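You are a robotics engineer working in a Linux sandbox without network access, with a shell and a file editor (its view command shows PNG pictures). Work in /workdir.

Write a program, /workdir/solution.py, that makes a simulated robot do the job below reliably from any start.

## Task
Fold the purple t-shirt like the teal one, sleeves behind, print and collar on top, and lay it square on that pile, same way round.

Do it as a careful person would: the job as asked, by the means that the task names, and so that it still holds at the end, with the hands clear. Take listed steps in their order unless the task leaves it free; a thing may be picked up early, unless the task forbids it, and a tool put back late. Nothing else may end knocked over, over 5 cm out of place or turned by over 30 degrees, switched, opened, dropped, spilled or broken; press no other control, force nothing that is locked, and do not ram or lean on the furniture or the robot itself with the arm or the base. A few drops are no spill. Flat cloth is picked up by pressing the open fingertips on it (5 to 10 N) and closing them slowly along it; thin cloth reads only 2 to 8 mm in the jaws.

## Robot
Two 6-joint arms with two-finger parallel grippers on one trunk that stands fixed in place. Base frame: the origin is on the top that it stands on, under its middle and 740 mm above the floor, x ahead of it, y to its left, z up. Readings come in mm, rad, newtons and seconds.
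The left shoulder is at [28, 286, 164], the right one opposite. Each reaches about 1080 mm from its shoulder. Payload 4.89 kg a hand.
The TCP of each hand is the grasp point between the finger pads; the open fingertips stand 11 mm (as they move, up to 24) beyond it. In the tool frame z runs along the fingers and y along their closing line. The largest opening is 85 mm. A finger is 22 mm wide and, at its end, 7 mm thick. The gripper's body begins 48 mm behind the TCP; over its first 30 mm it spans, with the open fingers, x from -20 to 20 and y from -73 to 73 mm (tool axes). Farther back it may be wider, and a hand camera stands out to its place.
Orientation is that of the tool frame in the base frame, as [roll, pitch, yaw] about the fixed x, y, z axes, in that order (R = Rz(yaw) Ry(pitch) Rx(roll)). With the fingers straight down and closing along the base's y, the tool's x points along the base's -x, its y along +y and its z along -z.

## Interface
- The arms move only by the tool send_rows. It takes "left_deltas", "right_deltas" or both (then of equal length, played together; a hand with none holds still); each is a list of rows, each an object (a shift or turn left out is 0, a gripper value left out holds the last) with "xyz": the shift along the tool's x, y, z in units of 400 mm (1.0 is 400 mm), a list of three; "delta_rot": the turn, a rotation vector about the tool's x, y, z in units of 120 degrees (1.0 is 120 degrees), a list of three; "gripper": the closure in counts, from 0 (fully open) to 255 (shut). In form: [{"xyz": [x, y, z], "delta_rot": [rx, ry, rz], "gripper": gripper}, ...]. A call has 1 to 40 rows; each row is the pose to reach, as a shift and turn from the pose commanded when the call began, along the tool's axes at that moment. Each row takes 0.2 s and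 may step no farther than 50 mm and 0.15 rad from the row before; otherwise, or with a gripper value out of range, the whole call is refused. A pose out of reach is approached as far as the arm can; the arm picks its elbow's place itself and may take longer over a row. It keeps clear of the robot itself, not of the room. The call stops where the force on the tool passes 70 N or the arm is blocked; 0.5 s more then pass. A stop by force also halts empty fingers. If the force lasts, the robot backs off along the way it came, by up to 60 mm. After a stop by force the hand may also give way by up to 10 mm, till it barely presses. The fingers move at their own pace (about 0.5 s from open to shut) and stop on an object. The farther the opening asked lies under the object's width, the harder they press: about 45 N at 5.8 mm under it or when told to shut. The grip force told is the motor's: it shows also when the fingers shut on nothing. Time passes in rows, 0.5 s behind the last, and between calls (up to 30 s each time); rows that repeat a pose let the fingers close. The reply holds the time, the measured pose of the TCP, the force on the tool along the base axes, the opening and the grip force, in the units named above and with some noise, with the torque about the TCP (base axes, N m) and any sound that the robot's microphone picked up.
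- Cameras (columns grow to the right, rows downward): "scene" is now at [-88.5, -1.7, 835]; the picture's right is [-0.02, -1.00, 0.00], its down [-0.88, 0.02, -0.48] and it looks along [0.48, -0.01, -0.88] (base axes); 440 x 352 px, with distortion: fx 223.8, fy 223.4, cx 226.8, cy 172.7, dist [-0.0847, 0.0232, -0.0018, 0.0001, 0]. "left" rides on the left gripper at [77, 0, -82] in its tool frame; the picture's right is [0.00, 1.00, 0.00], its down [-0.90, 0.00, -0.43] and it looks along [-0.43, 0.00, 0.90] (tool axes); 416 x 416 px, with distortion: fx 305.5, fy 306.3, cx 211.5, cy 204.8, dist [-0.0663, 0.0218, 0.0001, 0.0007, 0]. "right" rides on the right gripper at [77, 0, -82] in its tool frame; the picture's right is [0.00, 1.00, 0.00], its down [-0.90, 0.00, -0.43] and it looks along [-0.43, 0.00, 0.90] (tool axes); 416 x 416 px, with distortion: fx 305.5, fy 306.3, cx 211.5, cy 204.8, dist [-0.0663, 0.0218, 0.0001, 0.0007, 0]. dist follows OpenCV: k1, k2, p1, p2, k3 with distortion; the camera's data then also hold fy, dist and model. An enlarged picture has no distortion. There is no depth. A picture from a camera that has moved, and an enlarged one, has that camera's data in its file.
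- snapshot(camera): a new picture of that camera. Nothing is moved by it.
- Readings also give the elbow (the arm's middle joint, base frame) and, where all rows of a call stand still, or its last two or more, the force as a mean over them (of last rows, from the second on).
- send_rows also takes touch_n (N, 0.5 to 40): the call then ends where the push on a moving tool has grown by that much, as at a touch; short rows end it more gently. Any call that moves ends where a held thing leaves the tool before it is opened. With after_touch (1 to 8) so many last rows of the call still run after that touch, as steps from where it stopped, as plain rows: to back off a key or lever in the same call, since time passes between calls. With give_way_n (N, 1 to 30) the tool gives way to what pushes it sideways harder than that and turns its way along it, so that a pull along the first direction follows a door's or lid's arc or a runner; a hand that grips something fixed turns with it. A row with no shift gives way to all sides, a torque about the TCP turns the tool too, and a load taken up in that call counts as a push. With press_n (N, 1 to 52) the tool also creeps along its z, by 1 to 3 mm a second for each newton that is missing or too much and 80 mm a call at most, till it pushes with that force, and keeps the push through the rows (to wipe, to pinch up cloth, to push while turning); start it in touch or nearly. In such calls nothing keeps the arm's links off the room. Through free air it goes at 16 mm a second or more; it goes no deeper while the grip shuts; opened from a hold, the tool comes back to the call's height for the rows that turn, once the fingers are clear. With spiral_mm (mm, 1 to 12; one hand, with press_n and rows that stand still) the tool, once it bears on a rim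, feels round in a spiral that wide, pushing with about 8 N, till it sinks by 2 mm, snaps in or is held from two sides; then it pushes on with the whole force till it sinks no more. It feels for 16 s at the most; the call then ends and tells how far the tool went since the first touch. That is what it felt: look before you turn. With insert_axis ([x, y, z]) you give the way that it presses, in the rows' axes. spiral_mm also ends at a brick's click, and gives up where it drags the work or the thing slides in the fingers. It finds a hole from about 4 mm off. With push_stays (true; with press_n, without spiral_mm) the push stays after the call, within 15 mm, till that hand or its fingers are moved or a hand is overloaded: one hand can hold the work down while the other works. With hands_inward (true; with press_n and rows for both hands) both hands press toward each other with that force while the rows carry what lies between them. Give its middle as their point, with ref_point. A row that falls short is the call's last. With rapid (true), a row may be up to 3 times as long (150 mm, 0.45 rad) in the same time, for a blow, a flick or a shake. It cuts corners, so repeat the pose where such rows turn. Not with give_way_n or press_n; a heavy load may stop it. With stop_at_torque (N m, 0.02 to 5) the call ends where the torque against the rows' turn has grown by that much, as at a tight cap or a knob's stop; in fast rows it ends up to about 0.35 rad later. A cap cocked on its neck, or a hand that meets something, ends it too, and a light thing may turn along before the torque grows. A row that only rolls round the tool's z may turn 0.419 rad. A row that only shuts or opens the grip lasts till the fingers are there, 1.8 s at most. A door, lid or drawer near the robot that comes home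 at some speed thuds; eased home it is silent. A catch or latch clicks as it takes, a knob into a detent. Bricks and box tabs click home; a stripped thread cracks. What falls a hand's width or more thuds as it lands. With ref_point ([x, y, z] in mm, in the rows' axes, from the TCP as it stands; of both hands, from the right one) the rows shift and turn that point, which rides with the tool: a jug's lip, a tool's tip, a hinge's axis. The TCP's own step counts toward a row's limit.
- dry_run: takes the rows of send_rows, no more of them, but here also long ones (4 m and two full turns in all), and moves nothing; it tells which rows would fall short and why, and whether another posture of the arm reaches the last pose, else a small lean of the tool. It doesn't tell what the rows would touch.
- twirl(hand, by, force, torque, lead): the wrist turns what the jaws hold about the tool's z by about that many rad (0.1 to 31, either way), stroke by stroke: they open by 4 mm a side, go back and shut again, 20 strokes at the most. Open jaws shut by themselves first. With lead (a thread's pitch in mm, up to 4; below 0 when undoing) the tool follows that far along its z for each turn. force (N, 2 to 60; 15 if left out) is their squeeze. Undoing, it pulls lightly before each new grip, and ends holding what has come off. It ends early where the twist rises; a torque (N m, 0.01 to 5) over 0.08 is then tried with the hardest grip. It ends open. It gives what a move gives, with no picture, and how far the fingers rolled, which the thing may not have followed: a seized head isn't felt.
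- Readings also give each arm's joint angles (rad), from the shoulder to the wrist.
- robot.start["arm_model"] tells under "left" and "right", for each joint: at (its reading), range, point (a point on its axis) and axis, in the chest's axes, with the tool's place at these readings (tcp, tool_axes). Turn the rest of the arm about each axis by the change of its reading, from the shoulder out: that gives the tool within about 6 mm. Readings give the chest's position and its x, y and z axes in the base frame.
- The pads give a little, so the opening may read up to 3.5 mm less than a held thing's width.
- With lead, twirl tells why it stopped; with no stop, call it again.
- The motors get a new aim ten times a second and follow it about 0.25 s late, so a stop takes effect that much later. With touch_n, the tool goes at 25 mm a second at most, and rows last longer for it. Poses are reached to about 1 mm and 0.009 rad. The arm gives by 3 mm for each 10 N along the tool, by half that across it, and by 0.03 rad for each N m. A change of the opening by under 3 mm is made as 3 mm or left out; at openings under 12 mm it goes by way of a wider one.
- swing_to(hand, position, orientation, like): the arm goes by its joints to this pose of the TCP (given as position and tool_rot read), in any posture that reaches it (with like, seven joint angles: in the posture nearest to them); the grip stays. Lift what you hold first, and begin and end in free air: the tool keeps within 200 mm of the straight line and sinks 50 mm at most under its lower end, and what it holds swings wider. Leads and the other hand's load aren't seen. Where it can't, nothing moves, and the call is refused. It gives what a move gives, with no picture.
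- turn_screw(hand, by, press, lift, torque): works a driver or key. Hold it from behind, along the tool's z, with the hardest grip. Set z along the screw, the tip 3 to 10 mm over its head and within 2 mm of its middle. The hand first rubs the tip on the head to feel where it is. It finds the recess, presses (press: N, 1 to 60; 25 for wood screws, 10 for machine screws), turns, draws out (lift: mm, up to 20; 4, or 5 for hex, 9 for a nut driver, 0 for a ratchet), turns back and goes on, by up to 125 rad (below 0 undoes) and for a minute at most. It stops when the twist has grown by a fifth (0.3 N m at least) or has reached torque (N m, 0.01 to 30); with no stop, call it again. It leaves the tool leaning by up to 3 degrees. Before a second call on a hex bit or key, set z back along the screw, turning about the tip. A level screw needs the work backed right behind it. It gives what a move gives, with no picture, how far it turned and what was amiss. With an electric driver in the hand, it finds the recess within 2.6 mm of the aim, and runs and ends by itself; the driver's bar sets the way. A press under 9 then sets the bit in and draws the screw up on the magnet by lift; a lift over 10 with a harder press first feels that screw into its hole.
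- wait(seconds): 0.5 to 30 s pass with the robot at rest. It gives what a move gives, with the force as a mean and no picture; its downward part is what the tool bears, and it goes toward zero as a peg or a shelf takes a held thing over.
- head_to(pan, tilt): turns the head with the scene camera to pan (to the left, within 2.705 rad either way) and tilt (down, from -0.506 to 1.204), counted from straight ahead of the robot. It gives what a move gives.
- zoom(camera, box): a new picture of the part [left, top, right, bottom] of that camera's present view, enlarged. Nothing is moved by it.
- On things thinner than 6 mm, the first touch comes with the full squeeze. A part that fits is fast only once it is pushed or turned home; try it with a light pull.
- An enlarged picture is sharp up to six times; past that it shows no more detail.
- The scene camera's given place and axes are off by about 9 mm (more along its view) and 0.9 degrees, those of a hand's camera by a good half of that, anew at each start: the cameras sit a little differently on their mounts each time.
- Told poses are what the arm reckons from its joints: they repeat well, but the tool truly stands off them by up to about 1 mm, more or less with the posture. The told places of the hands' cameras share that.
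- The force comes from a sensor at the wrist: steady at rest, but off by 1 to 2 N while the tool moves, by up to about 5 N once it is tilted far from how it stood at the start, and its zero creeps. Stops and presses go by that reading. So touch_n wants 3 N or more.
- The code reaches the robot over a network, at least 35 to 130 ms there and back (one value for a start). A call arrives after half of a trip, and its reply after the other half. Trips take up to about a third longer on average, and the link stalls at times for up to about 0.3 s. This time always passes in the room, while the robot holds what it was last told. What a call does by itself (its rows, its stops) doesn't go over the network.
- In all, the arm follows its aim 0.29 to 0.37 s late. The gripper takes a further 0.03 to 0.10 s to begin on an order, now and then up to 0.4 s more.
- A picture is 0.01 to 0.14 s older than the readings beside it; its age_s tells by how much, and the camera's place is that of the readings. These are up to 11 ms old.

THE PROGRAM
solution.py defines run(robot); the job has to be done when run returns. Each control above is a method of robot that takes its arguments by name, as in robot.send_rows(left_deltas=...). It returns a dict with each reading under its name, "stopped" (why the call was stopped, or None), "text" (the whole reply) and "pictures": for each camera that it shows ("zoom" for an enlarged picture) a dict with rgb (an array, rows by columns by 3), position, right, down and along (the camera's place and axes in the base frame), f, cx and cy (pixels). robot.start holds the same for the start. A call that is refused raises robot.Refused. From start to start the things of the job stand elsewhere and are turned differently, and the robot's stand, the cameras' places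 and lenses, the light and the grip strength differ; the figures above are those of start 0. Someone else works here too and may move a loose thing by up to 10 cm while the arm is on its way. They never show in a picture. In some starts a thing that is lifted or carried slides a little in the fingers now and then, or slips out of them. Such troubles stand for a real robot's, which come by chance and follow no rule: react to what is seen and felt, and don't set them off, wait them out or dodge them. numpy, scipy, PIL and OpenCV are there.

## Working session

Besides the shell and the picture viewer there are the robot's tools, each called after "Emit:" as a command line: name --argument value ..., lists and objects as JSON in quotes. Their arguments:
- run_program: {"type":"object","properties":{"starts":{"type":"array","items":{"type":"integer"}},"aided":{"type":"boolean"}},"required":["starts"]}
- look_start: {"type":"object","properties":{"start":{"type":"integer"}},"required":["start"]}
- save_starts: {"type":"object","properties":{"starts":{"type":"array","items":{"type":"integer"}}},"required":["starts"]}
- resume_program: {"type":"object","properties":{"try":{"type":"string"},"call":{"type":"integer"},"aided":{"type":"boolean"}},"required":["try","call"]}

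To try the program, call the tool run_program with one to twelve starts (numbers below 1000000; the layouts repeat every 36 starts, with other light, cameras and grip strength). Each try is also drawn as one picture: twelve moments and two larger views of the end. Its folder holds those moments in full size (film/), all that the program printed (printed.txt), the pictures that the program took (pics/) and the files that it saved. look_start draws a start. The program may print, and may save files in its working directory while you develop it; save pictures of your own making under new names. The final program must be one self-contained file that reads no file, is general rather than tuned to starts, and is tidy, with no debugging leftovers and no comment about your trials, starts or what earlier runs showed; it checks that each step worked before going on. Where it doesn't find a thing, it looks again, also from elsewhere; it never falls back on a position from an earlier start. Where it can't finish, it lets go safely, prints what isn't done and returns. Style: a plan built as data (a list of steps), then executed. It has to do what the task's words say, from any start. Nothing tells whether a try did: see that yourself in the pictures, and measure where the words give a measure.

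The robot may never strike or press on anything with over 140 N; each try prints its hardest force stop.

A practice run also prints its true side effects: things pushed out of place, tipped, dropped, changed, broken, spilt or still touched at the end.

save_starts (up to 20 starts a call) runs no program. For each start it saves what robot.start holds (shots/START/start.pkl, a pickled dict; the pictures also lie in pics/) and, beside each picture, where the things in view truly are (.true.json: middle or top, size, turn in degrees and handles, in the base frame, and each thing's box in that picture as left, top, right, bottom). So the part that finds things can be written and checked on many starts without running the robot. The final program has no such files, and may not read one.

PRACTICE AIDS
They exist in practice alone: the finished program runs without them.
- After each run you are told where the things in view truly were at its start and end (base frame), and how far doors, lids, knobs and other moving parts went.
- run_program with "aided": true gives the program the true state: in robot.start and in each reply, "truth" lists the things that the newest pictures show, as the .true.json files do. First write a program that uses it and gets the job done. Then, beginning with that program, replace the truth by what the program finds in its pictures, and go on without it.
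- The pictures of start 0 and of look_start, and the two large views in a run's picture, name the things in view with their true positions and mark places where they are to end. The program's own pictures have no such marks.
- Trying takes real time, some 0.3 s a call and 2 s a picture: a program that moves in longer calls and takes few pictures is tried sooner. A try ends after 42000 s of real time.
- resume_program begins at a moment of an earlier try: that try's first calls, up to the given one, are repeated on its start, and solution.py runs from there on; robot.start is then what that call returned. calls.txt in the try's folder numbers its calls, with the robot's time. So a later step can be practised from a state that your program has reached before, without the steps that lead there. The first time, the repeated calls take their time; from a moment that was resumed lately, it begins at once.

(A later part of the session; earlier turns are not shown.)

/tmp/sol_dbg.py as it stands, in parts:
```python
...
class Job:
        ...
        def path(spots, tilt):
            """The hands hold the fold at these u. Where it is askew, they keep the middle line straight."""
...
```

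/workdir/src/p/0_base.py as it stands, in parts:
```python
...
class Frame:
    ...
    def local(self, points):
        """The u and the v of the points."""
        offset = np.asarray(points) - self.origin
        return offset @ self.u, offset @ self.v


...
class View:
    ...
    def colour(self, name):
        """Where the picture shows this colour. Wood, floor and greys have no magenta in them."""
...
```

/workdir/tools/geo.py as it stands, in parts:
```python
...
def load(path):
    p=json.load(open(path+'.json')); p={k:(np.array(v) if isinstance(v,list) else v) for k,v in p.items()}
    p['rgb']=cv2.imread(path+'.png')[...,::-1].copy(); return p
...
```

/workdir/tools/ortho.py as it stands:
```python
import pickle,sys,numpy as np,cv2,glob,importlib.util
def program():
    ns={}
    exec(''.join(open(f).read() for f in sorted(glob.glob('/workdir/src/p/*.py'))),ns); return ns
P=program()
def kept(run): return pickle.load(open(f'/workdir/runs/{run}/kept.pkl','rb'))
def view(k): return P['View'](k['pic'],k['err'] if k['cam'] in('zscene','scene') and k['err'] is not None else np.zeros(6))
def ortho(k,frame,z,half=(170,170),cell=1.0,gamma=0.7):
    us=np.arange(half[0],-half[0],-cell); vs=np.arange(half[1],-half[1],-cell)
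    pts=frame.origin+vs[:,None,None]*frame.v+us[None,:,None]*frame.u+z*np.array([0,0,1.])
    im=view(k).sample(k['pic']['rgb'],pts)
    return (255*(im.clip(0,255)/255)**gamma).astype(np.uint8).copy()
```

View /workdir/view/b.png

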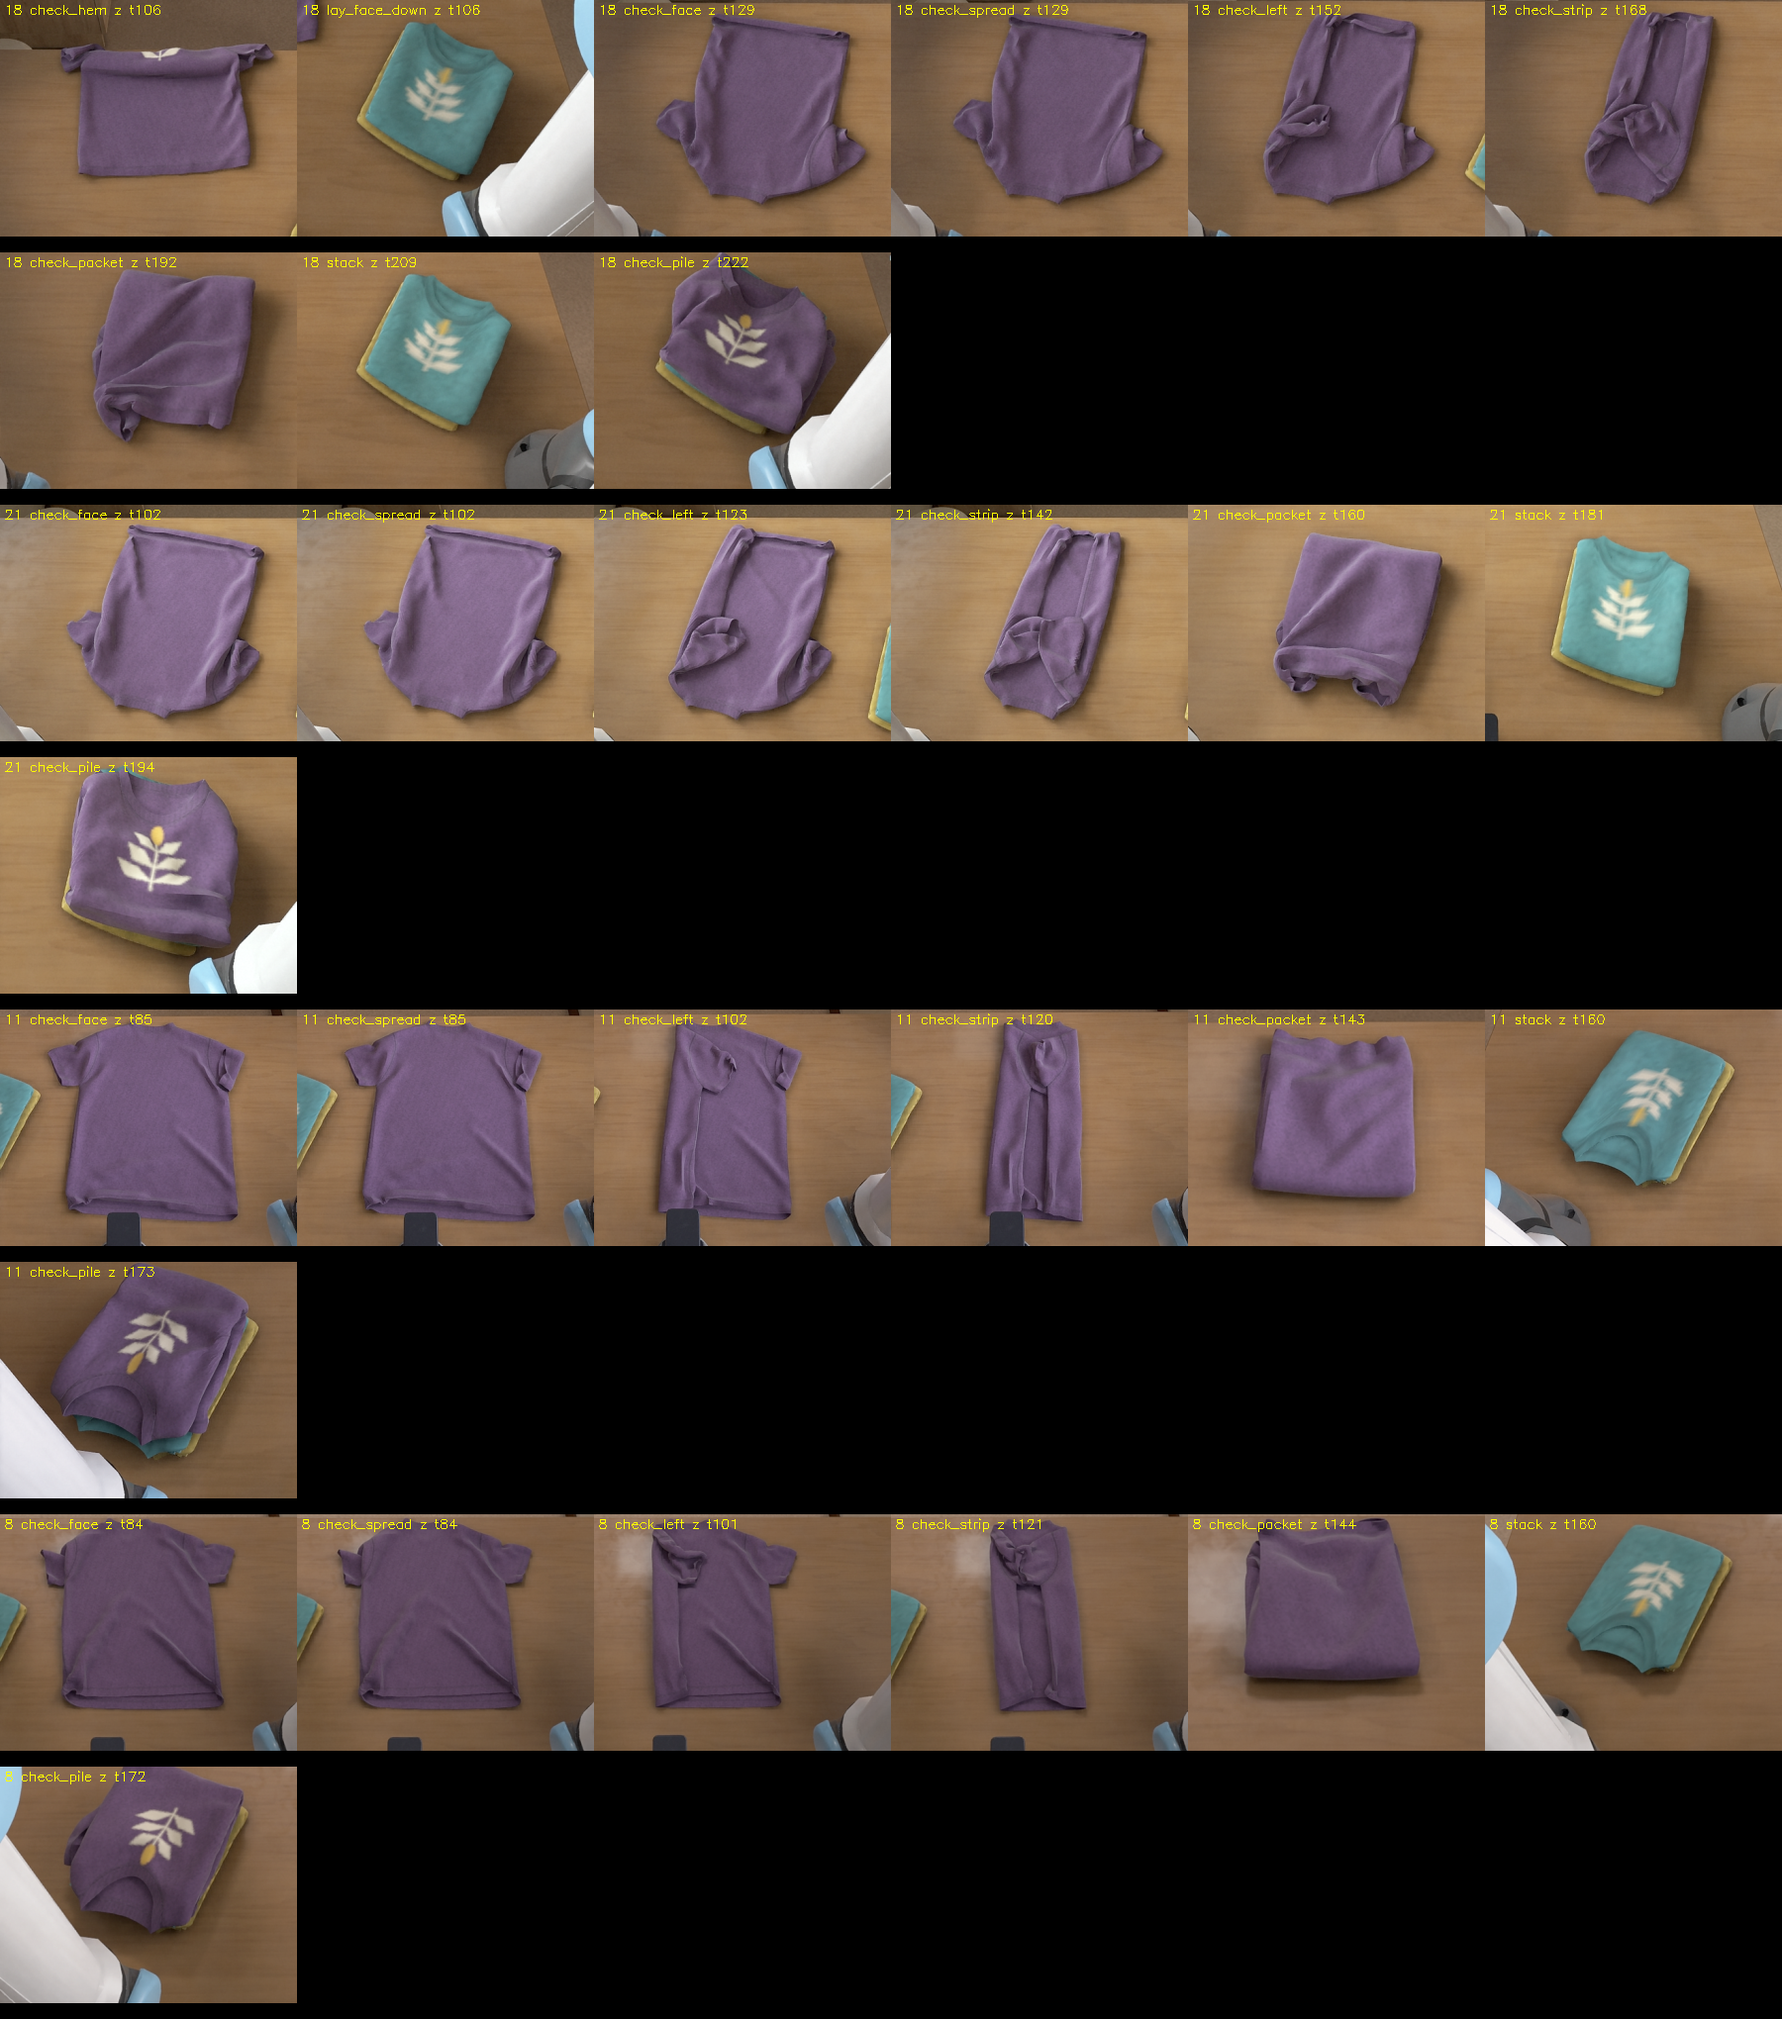

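```bash
cd /workdir && python3 - <<'E'
import pickle,numpy as np,cv2
ims=[]
for n in (4,8,10,11,17,22,23,28,29,21,18):
    K=pickle.load(open(f'runs/026_start{n}/kept.pkl','rb'))
    L=[k for k in K if k['tag']=='top']
    if n==4: print(K[-1]['things'])
    if not L: continue
    im=L[-1]['pic']['rgb'][...,::-1]; im=(255*(im/255.)**0.8).astype(np.uint8); im=cv2.resize(im,None,fx=1.05,fy=1.05); cv2.putText(im,str(n),(5,20),0,0.7,(0,255,255),2); ims.append(im)
while len(ims)%4: ims.append(ims[0]*0)
cv2.imwrite('view/b.png',np.vstack([np.hstack(ims[i:i+4]) for i in range(0,len(ims),4)]))
E
```

```text
{'purple t-shirt': {'name': 'purple t-shirt', 'centre': [281.0, 277.0, 57.0], 'corners': [[190.0, 383.0, 56.0], [159.0, 206.0, 51.0], [350.0, 174.0, 65.0], [387.0, 344.0, 51.0]], 'top_z': 81.0, 'own_corners': [[174.0, 244.0, 43.0], [212.0, 347.0, 53.0], [235.0, 299.0, 46.0], [262.0, 290.0, 47.0]], 'lies_open': 0.28, 'neck': [157.0, 292.0, 43.0]}, 'folded teal t-shirt': {'name': 'folded teal t-shirt', 'centre': [259.0, 283.0, 31.0], 'size': [189.0, 229.0, 21.0], 'yaw': 76.0, 'tilt': 0, 'foot_top_z': [21.0, 42.0]}, 'folded yellow t-shirt': {'name': 'folded yellow t-shirt', 'centre': [261.0, 281.0, 10.0], 'size': [189.0, 229.0, 21.0], 'yaw': 73.0, 'tilt': 0, 'foot_top_z': [-2.0, 22.0]}}
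```

View /workdir/view/b.png

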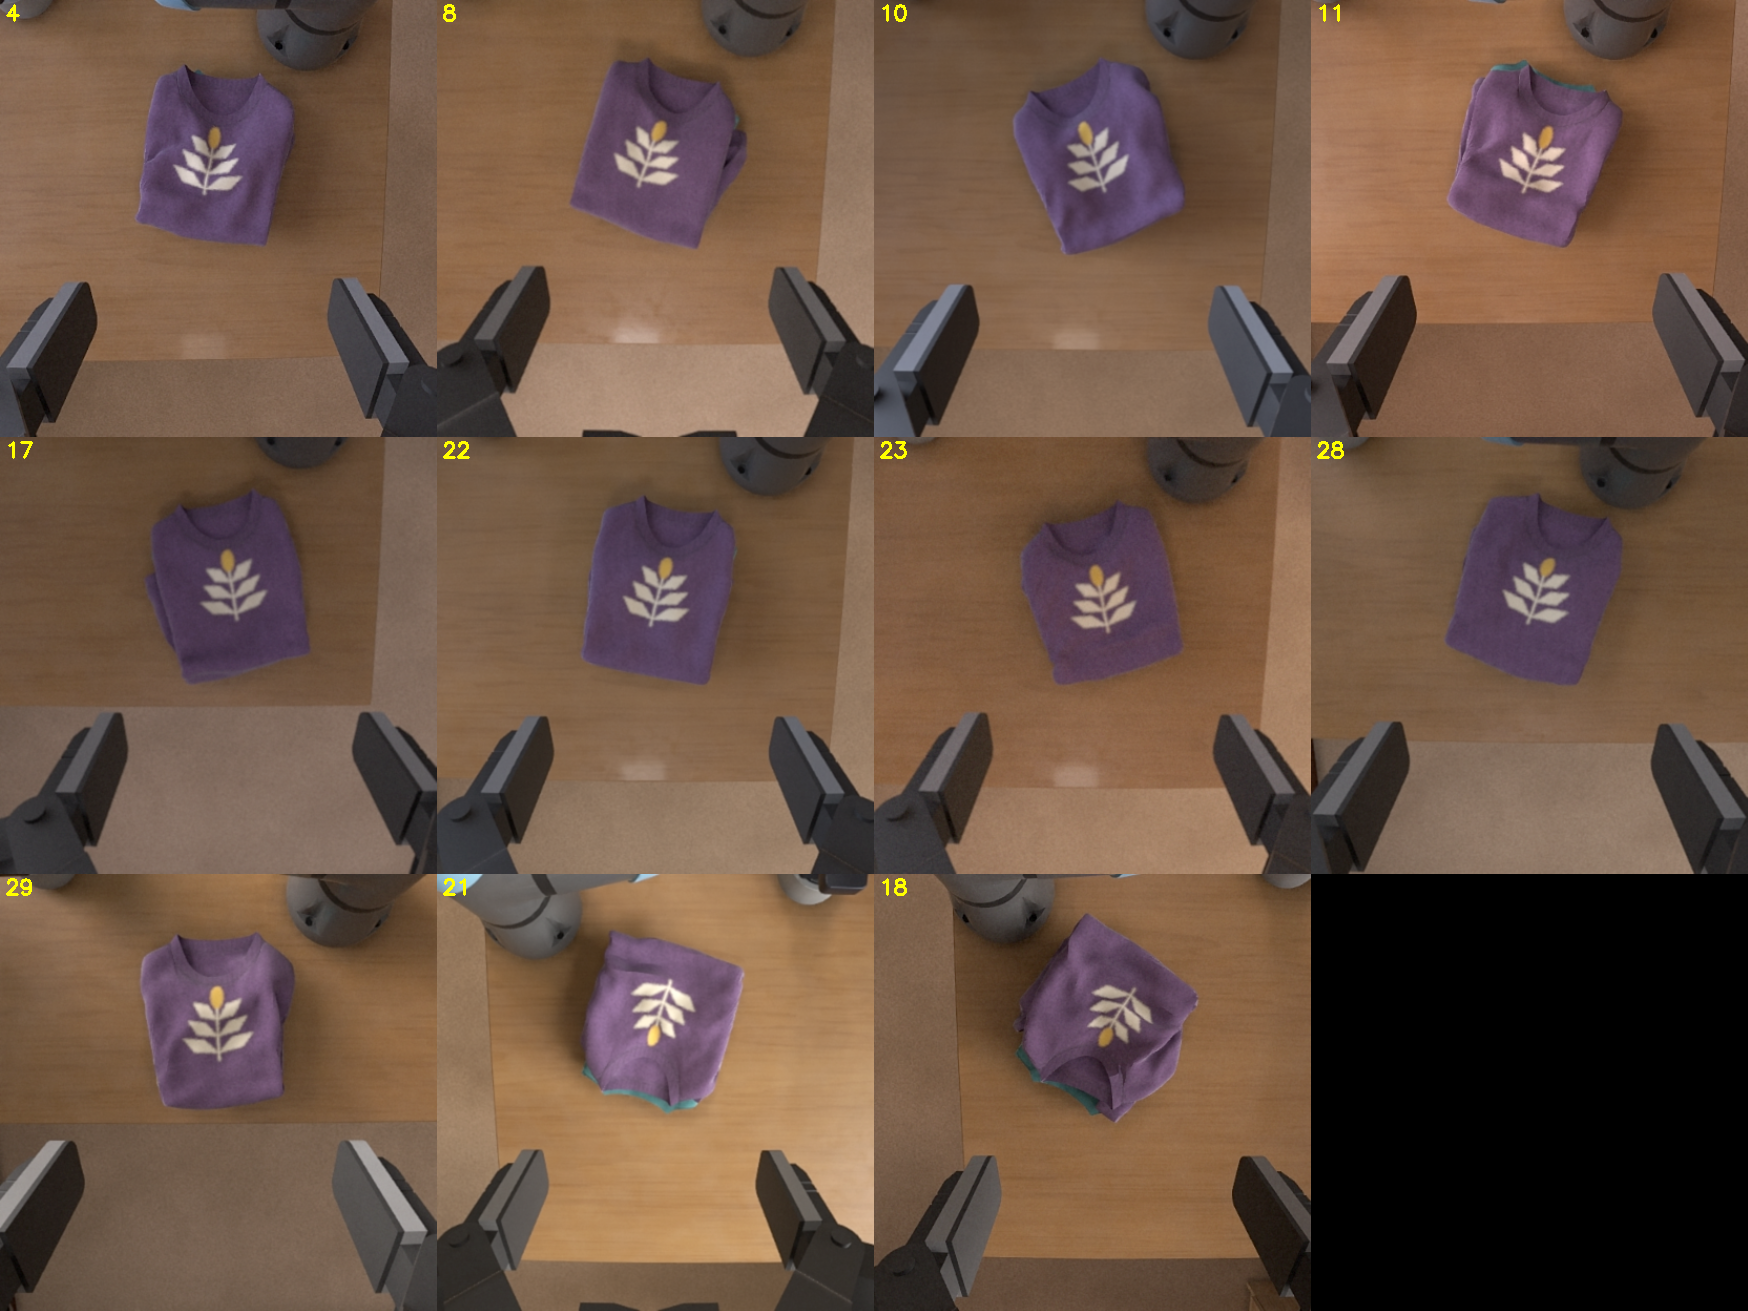

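```bash
cd /workdir && python3 tools/packs.py 026 4,8,10,11,17,22,23,28,29,21,18 6; grep -h "COLLAR\|^site" runs/026_start{4,8,10,11,17,22,23,28,29}/log.txt | uniq; for n in 4 8 10 11 17 22 23 28 29; do echo $n $(grep WAYS runs/026_start$n/log.txt | tail -2 | sed 's/np.float64//g'); done
```

```text
4 u -90.0 99.0 v -115.0 neck [ 16. 101.] top 81.0 hem [[58, 73], [-51, 61]]
8 u -104.0 95.0 v -110.0 neck [  6. 107.] top 81.0 hem [[57, 81], [-93, 69]]
10 u -96.0 89.0 v -102.0 neck [ -2. 112.] top 82.0 hem [[52, 72], [-50, 48]]
11 u -92.0 98.0 v -109.0 neck [-12.  90.] top 81.0 hem [[66, 73], [-58, 82]]
17 u -94.0 86.0 v -109.0 neck [-18. 120.] top 80.0 hem [[91, 53], [-82, 41]]
22 u -87.0 102.0 v -110.0 neck [  4. 116.] top 81.0 hem [[67, 55], [-43, 48]]
23 u -91.0 93.0 v -108.0 neck [ -3. 103.] top 79.0 hem [[59, 74], [-68, 78]]
28 u -92.0 92.0 v -103.0 neck [-16. 115.] top 82.0 hem [[65, 70], [-47, 42]]
29 u -96.0 95.0 v -106.0 neck [ -2. 103.] top 85.0 hem [[50, 48], [-49, 71]]
21 u -95.0 89.0 v -118.0 neck [ 0. 87.] top 82.0 hem [[68, 68], [-47, 61]]
18 u -106.0 88.0 v -117.0 neck [16. 81.] top 84.0 hem [[49, 92], [-106, 57]]
site 598.0 [259. 281.   0.] 2.91 [152. -56.   0.] 0.0
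site 598.0 [259. 282.   0.] 2.93 [152. -56.   0.] 0.0
site 600.0 [283. 284.   0.] 2.81 [152. -72.   0.] 0.0
site 600.0 [282. 284.   0.] 2.82 [152. -72.   0.] 0.0
site 596.0 [283. 273.   0.] -2.75 [144. -64.   0.] 0.0
site 596.0 [282. 273.   0.] -2.74 [144. -64.   0.] 0.0
site 550.0 [264. 298.   0.] 2.81 [104. -48.   0.] -0.07
site 550.0 [264. 298.   0.] 2.81 [ 96. -48.   0.] -0.07
site 500.0 [315. 311.   0.] -2.85 [ 88. -48.   0.] -0.14
site 500.0 [316. 310.   0.] -2.86 [ 88. -48.   0.] -0.14
COLLAR 413 412 x 480.0 edge 500.0
site 594.0 [282. 259.   0.] 2.94 [152. -64.   0.] -0.07
site 594.0 [282. 259.   0.] 2.95 [152. -64.   0.] -0.07
site 596.0 [270. 273.   0.] -2.88 [144. -56.   0.] 0.0
site 496.0 [257. 281.   0.] 2.88 [ 88. -48.   0.] -0.14
site 496.0 [257. 280.   0.] 2.88 [ 88. -48.   0.] -0.14
COLLAR 400 406 x 482.0 edge 496.0
site 400.0 [241. 246.   0.] -3.09 [ 88. -48.   0.] -0.14
site 400.0 [242. 245.   0.] -3.11 [ 88. -56.   0.] -0.14
site 400.0 [241. 246.   0.] -3.09 [ 88. -48.   0.] -0.14
COLLAR 289 276 x 368.0 edge 400.0
4 WAYS [('l', (0.5, 10), [-0.0, 1.0], [0.0, 0.0], (-0.8)), ('r', (0.5, 10), [0.0, -1.0], [0.0, 0.0], (-0.8))] WAYS [('l', (66, 0, 0.9, 0.6), [-0.0, 1.0], [0.0, 0.0], (-0.6)), ('r', (66, 0, 0.9, 0.6), [0.0, -1.0], [0.0, 0.0], (-0.4))]
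8 WAYS [('l', (0.5, 10), [-0.0, 1.0], [0.0, 0.0], (-0.8)), ('r', (0.5, 10), [0.0, -1.0], [0.0, 0.0], (-0.8))] WAYS [('l', (66, 0, 0.6, 0.6), [-0.0, 1.0], [0.0, 0.0], (-0.7)), ('r', (66, 0, 0.6, 0.6), [0.0, -1.0], [0.0, 0.0], (-0.5))]
10 WAYS [('l', (0.5, 10), [-0.0, 1.0], [0.0, 0.0], (-0.8)), ('r', (0.5, 10), [0.0, -1.0], [0.0, 0.0], (-0.8))] WAYS [('l', (66, 0, 0.3, 0.3), [-0.0, 1.0], [-0.0, 0.26], (1.2)), ('r', (66, 0, 0.6, 0.6), [0.0, -1.0], [-0.0, 0.13], (-0.0))]
11 WAYS [('l', (0.5, 10), [0.1, 1.0], [0.0, 0.0], (-0.8)), ('r', (0.5, 10), [-0.1, -1.0], [0.0, 0.0], (-0.8))] WAYS [('l', (66, 0, 0.9, 0.6), [0.1, 1.0], [0.0, 0.0], (-0.6)), ('r', (66, 0, 0.9, 0.6), [-0.1, -1.0], [0.0, 0.0], (-0.5))]
17 WAYS [('l', (0.5, 10), [0.1, 1.0], [0.0, 0.0], (-0.8)), ('r', (0.5, 10), [-0.1, -1.0], [0.0, 0.0], (-0.8))] WAYS [('l', (66, 0.45, 0.9, 0.6), [0.1, 1.0], [0.0, 0.0], (0.1)), ('r', (66, 0, 0.0, 0.0), [-0.1, -1.0], [0.0, 0.0], (0.3))]
22 WAYS [('l', (0.5, 10), [0.0, 1.0], [0.0, 0.0], (-0.8)), ('r', (0.5, 10), [-0.0, -1.0], [0.0, 0.0], (-0.8))] WAYS [('l', (66, 0, 0.9, 0.6), [0.1, 1.0], [0.0, 0.0], (-0.5)), ('r', (66, 0, 0.6, 0.6), [-0.1, -1.0], [0.0, 0.0], (-0.6))]
23 WAYS [('l', (0.5, 10), [-0.0, 1.0], [0.0, 0.0], (-0.8)), ('r', (0.5, 10), [0.0, -1.0], [0.0, 0.0], (-0.8))] WAYS [('l', (66, 0.9, 0.6, 0.6), [-0.0, 1.0], [0.0, 0.0], (0.7)), ('r', (66, 0.45, 0.9, 0.6), [0.0, -1.0], [0.0, 0.0], (0.2))]
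28 WAYS [('l', (0.5, 10), [0.1, 1.0], [0.0, 0.0], (-0.8)), ('r', (0.5, 10), [-0.1, -1.0], [0.0, 0.0], (-0.8))] WAYS [('l', (66, 0, 0.9, 0.6), [0.1, 1.0], [0.0, 0.0], (-0.6)), ('r', (66, 0, 0.6, 0.6), [-0.1, -1.0], [0.0, 0.0], (-0.7))]
29 WAYS [('l', (0.5, 10), [0.1, 1.0], [0.0, 0.0], (-0.8)), ('r', (0.5, 10), [-0.1, -1.0], [0.0, 0.0], (-0.8))] WAYS [('l', (66, 0.9, 0.6, 0.6), [0.1, 1.0], [0.0, 0.0], (0.6)), ('r', (66, 0.45, 0.9, 0.6), [-0.1, -1.0], [0.0, 0.0], (0.0))]
```

View /workdir/view/b.png

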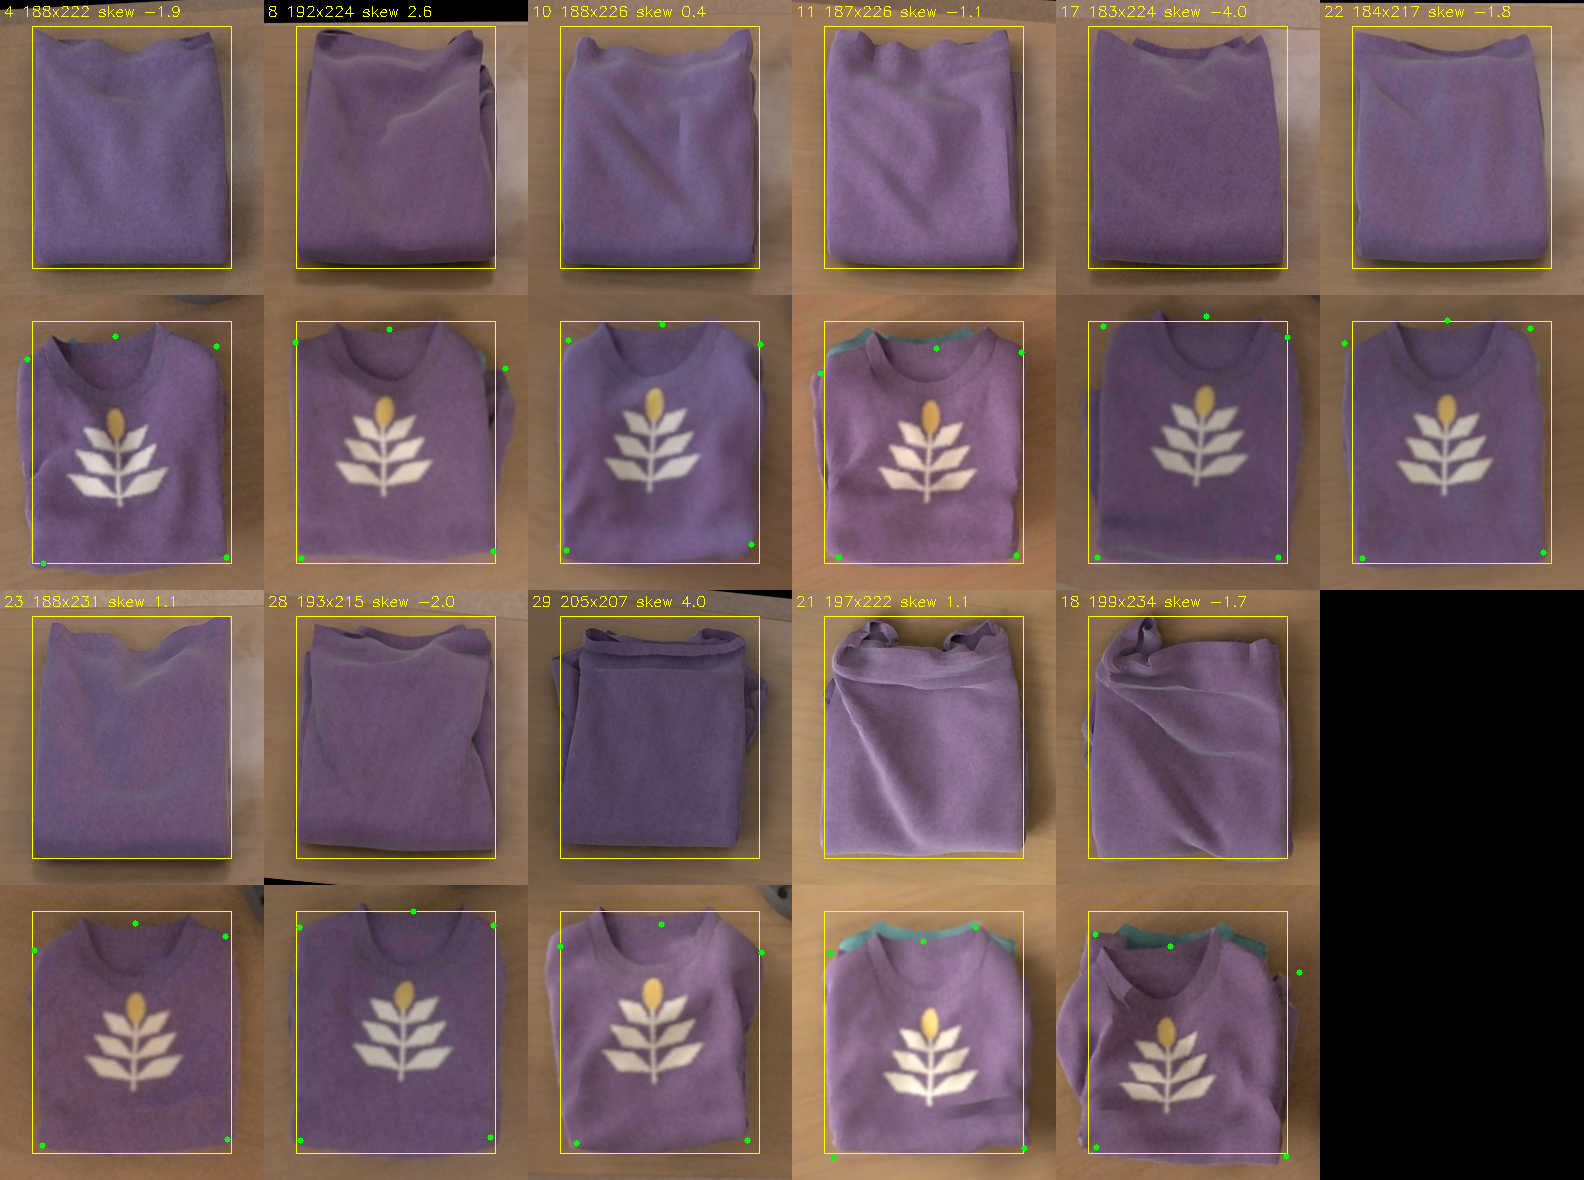

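```bash
cd /workdir && cat tools/ortho.py | head -40; python3 - <<'E'
import sys; sys.path.insert(0,'/workdir/tools')
from ortho import *
import glob,re
for d in sorted(glob.glob('/workdir/runs/02[456]_start*')):
    name=d.split('/')[-1]
    try: K=kept(name)
    except Exception as e: continue
    log=open(d+'/log.txt').read()
    L=[k for k in K if k['tag']=='check_strip']; M=[k for k in K if k['tag']=='check_packet']; Z=[k for k in K if k['tag']=='check_pile']
    if not (L and M and Z): continue
    ang=float([l for l in log.split('\n') if l.startswith('site')][-1].split()[-1])
    v=view(L[-1]); o=P['Outline'](v,v.colour('purple'),8,'s'); b=P['find_body'](o,ang,250,folded=[1,-1]); f=b.frame
    col=f.local(o.rim)[1].max(); t=L[-1]['truth']; 
    hem=[np.round(f.local(np.array(q))).astype(int).tolist() for q in t['own_corners'][:2]]
    t2=M[-1]['truth']; C=np.array([f.local(np.array(q)) for q in t2['corners']]); hem2=[np.round(f.local(np.array(q))).astype(int).tolist() for q in t2['own_corners'][:2]]
    T=[t for kk in K for nm,t in kk['things'].items() if 'teal' in nm][-1]; F=P['Frame'](np.array(T['centre']),np.radians(T['yaw']+90)); t3=K[-1]['truth']; C3=np.array([F.local(np.array(q)) for q in t3['corners']])
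    n2=f.local(np.array(t2['neck']))[1]; n3=F.local(np.array(t3['neck']))[1]; hem3=[np.round(F.local(np.array(q))).astype(int).tolist() for q in t3['own_corners'][:2]]
    print(name,'drag' if 'COLLAR' in log else '    ','seen',round(col),'neck',round(f.local(np.array(t['neck']))[1]),'hem',hem,'| fold',round(np.sort(C[:,1])[:2].mean()),'neck',round(n2),'len',round(n2-np.sort(C[:,1])[:2].mean()),'hem',hem2,'| fold',round(np.sort(C3[:,1])[:2].mean()),'neck',round(n3),'len',round(n3-np.sort(C3[:,1])[:2].mean()),hem3)
E
```

```text
import pickle,sys,numpy as np,cv2,glob,importlib.util
def program():
    ns={}
    exec(''.join(open(f).read() for f in sorted(glob.glob('/workdir/src/p/*.py'))),ns); return ns
P=program()
def kept(run): return pickle.load(open(f'/workdir/runs/{run}/kept.pkl','rb'))
def view(k): return P['View'](k['pic'],k['err'] if k['cam'] in('zscene','scene') and k['err'] is not None else np.zeros(6))
def ortho(k,frame,z,half=(170,170),cell=1.0,gamma=0.7):
    us=np.arange(half[0],-half[0],-cell); vs=np.arange(half[1],-half[1],-cell)
    pts=frame.origin+vs[:,None,None]*frame.v+us[None,:,None]*frame.u+z*np.array([0,0,1.])
    im=view(k).sample(k['pic']['rgb'],pts)
    return (255*(im.clip(0,255)/255)**gamma).astype(np.uint8).copy()
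025_start12 drag seen 399 neck 399 hem [[-18, 15], [32, 21]] | fold 162 neck 357 len 196 hem [[-30, 355], [31, 359]] | fold -107 neck 111 len 218 [[93, 78], [-45, 55]]
025_start13 drag seen 388 neck 388 hem [[-19, 7], [27, 31]] | fold 150 neck 361 len 212 hem [[-24, 344], [22, 317]] | fold -107 neck 122 len 229 [[87, 49], [-46, 38]]
025_start15 drag seen 355 neck 330 hem [[-9, 19], [31, 13]] | fold 89 neck 304 len 215 hem [[-10, 275], [30, 264]] | fold -106 neck 123 len 229 [[40, 60], [-40, 12]]
025_start16 drag seen 430 neck 432 hem [[-21, 21], [32, 24]] | fold 188 neck 396 len 208 hem [[-11, 364], [32, 372]] | fold -105 neck 109 len 214 [[38, 48], [-50, 47]]
025_start2 drag seen 383 neck 376 hem [[-21, 1], [27, 11]] | fold 138 neck 336 len 198 hem [[-27, 339], [39, 336]] | fold -102 neck 101 len 203 [[63, 68], [-46, 64]]
025_start21      seen 443 neck 437 hem [[-22, 20], [27, 18]] | fold 223 neck 423 len 200 hem [[-36, 415], [32, 425]] | fold -102 neck 110 len 212 [[71, 68], [-54, 48]]
025_start33 drag seen 436 neck 435 hem [[-17, 13], [22, 28]] | fold 189 neck 394 len 205 hem [[-16, 382], [22, 355]] | fold -100 neck 122 len 221 [[80, 73], [-41, 29]]
025_start35 drag seen 434 neck 429 hem [[-26, 14], [14, 14]] | fold 207 neck 413 len 206 hem [[-29, 388], [15, 390]] | fold -111 neck 119 len 230 [[60, 39], [-75, 31]]
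025_start6 drag seen 432 neck 417 hem [[-48, 16], [69, -2]] | fold 195 neck 388 len 193 hem [[-9, 375], [73, 403]] | fold -109 neck 106 len 215 [[36, 53], [-76, 76]]
025_start7 drag seen 376 neck 366 hem [[-30, 19], [30, 24]] | fold 136 neck 327 len 192 hem [[-44, 344], [29, 315]] | fold -98 neck 108 len 206 [[83, 75], [-51, 38]]
026_start10      seen 439 neck 432 hem [[-21, 19], [33, 24]] | fold 219 neck 420 len 201 hem [[-25, 408], [42, 409]] | fold -99 neck 112 len 212 [[52, 72], [-50, 48]]
026_start11      seen 439 neck 428 hem [[-21, 10], [20, 9]] | fold 224 neck 413 len 189 hem [[-27, 432], [21, 428]] | fold -108 neck 90 len 198 [[66, 73], [-58, 82]]
026_start17 drag seen 441 neck 433 hem [[-26, 19], [33, 21]] | fold 198 neck 403 len 205 hem [[-22, 384], [33, 383]] | fold -109 neck 120 len 229 [[91, 53], [-82, 41]]
026_start18      seen 430 neck 423 hem [[-23, 31], [36, 9]] | fold 222 neck 404 len 182 hem [[-33, 438], [46, 415]] | fold -113 neck 81 len 195 [[49, 92], [-106, 57]]
026_start21      seen 432 neck 424 hem [[-24, 33], [26, 16]] | fold 224 neck 406 len 181 hem [[-23, 422], [29, 422]] | fold -114 neck 87 len 201 [[68, 68], [-47, 61]]
026_start22      seen 438 neck 434 hem [[-8, 22], [34, 30]] | fold 217 neck 420 len 202 hem [[-19, 403], [38, 396]] | fold -107 neck 116 len 223 [[67, 55], [-43, 48]]
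026_start23      seen 441 neck 433 hem [[-16, 17], [33, 21]] | fold 217 neck 418 len 201 hem [[-20, 410], [36, 416]] | fold -105 neck 103 len 208 [[59, 74], [-68, 78]]
026_start28 drag seen 433 neck 431 hem [[-24, 19], [31, 26]] | fold 187 neck 392 len 205 hem [[-21, 373], [31, 369]] | fold -102 neck 115 len 216 [[65, 70], [-47, 42]]
026_start29 drag seen 366 neck 307 hem [[2, 16], [28, 4]] | fold 72 neck 270 len 198 hem [[-2, 259], [32, 266]] | fold -104 neck 103 len 207 [[50, 48], [-49, 71]]
026_start4      seen 444 neck 435 hem [[-20, 10], [25, 12]] | fold 220 neck 420 len 200 hem [[-24, 435], [17, 424]] | fold -112 neck 101 len 213 [[58, 73], [-51, 61]]
026_start8      seen 441 neck 431 hem [[-10, 19], [20, 27]] | fold 221 neck 418 len 197 hem [[-8, 406], [33, 408]] | fold -107 neck 107 len 214 [[57, 81], [-93, 69]]
```

```bash
cd /workdir && ls runs/026_start21/film; grep -n "lay_face_down\|lay_out" runs/026_start21/log.txt; grep -n "lay_face_down\|lay_out" runs/026_start23/log.txt; python3 -c "
from PIL import Image
im=Image.open('runs/026_start21/film.png'); print(im.size)"
```

```text
00_0s.png
01_7s.png
02_26s.png
03_36s.png
04_59s.png
05_75s.png
06_93s.png
07_106s.png
08_136s.png
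09_151s.png
10_181s.png
11_200s.png
25:lay_out send_rows 16  t 70.3 real 1012  l[176, 288, 379] w2.5 r[175, -150, 378] w4.0
26:lay_out send_rows 18  t 74.6 real 1101  l[623, 265, 82] w2.5 r[620, -124, 78] w4.0
27:lay_out send_rows 4  t 76.3 real 1119  l[623, 266, 171] w50.0 r[620, -124, 169] w50.5
29:lay_face_down send_rows 9  t 82.8 real 1127  l[337, 206, 69] w36.0 r[341, -53, 70] w36.5
30:lay_face_down send_rows 3  t 85.2 real 1137  l[337, 206, 28] w36.0 r[342, -54, 28] w36.5
31:lay_face_down send_rows 6 P t 88.5 real 1190  l[338, 206, 26] w3.5 r[342, -53, 27] w3.2
33:lay_face_down send_rows 21  t 93.4 real 1259  l[189, 312, 467] w3.5 r[125, 50, 464] w3.2
34:lay_face_down send_rows 19  t 98.1 real 1320  l[606, 222, 31] w3.5 r[550, -40, 30] w3.2
35:lay_face_down send_rows 4  t 99.8 real 1336  l[605, 222, 115] w32.5 r[549, -40, 113] w32.5
19:lay_out send_rows 13  t 48.6 real 698  l[630, 166, 379] w3.2 r[630, -278, 380] w3.5
20:lay_out send_rows 18  t 52.9 real 874  l[180, 139, 78] w3.2 r[181, -250, 78] w3.5
21:lay_out send_rows 4  t 54.9 real 897  l[179, 139, 169] w50.5 r[181, -250, 168] w50.0
23:lay_face_down send_rows 8  t 61.1 real 905  l[429, 79, 70] w36.5 r[449, -193, 70] w35.6
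24:lay_face_down send_rows 3  t 63.5 real 921  l[428, 79, 28] w36.5 r[449, -193, 28] w35.9
25:lay_face_down send_rows 6 P t 71.4 real 1071  l[429, 79, 26] w5.1 r[450, -193, 26] w2.4
27:lay_face_down send_rows 21  t 76.4 real 1135  l[690, 85, 464] w2.4 r[688, -196, 464] w2.4
28:lay_face_down send_rows 21  t 81.4 real 1196  l[166, 86, 30] w2.4 r[167, -197, 33] w2.4
29:lay_face_down send_rows 4  t 83.5 real 1219  l[165, 86, 113] w32.4 r[166, -197, 116] w32.4
(1280, 1000)
```

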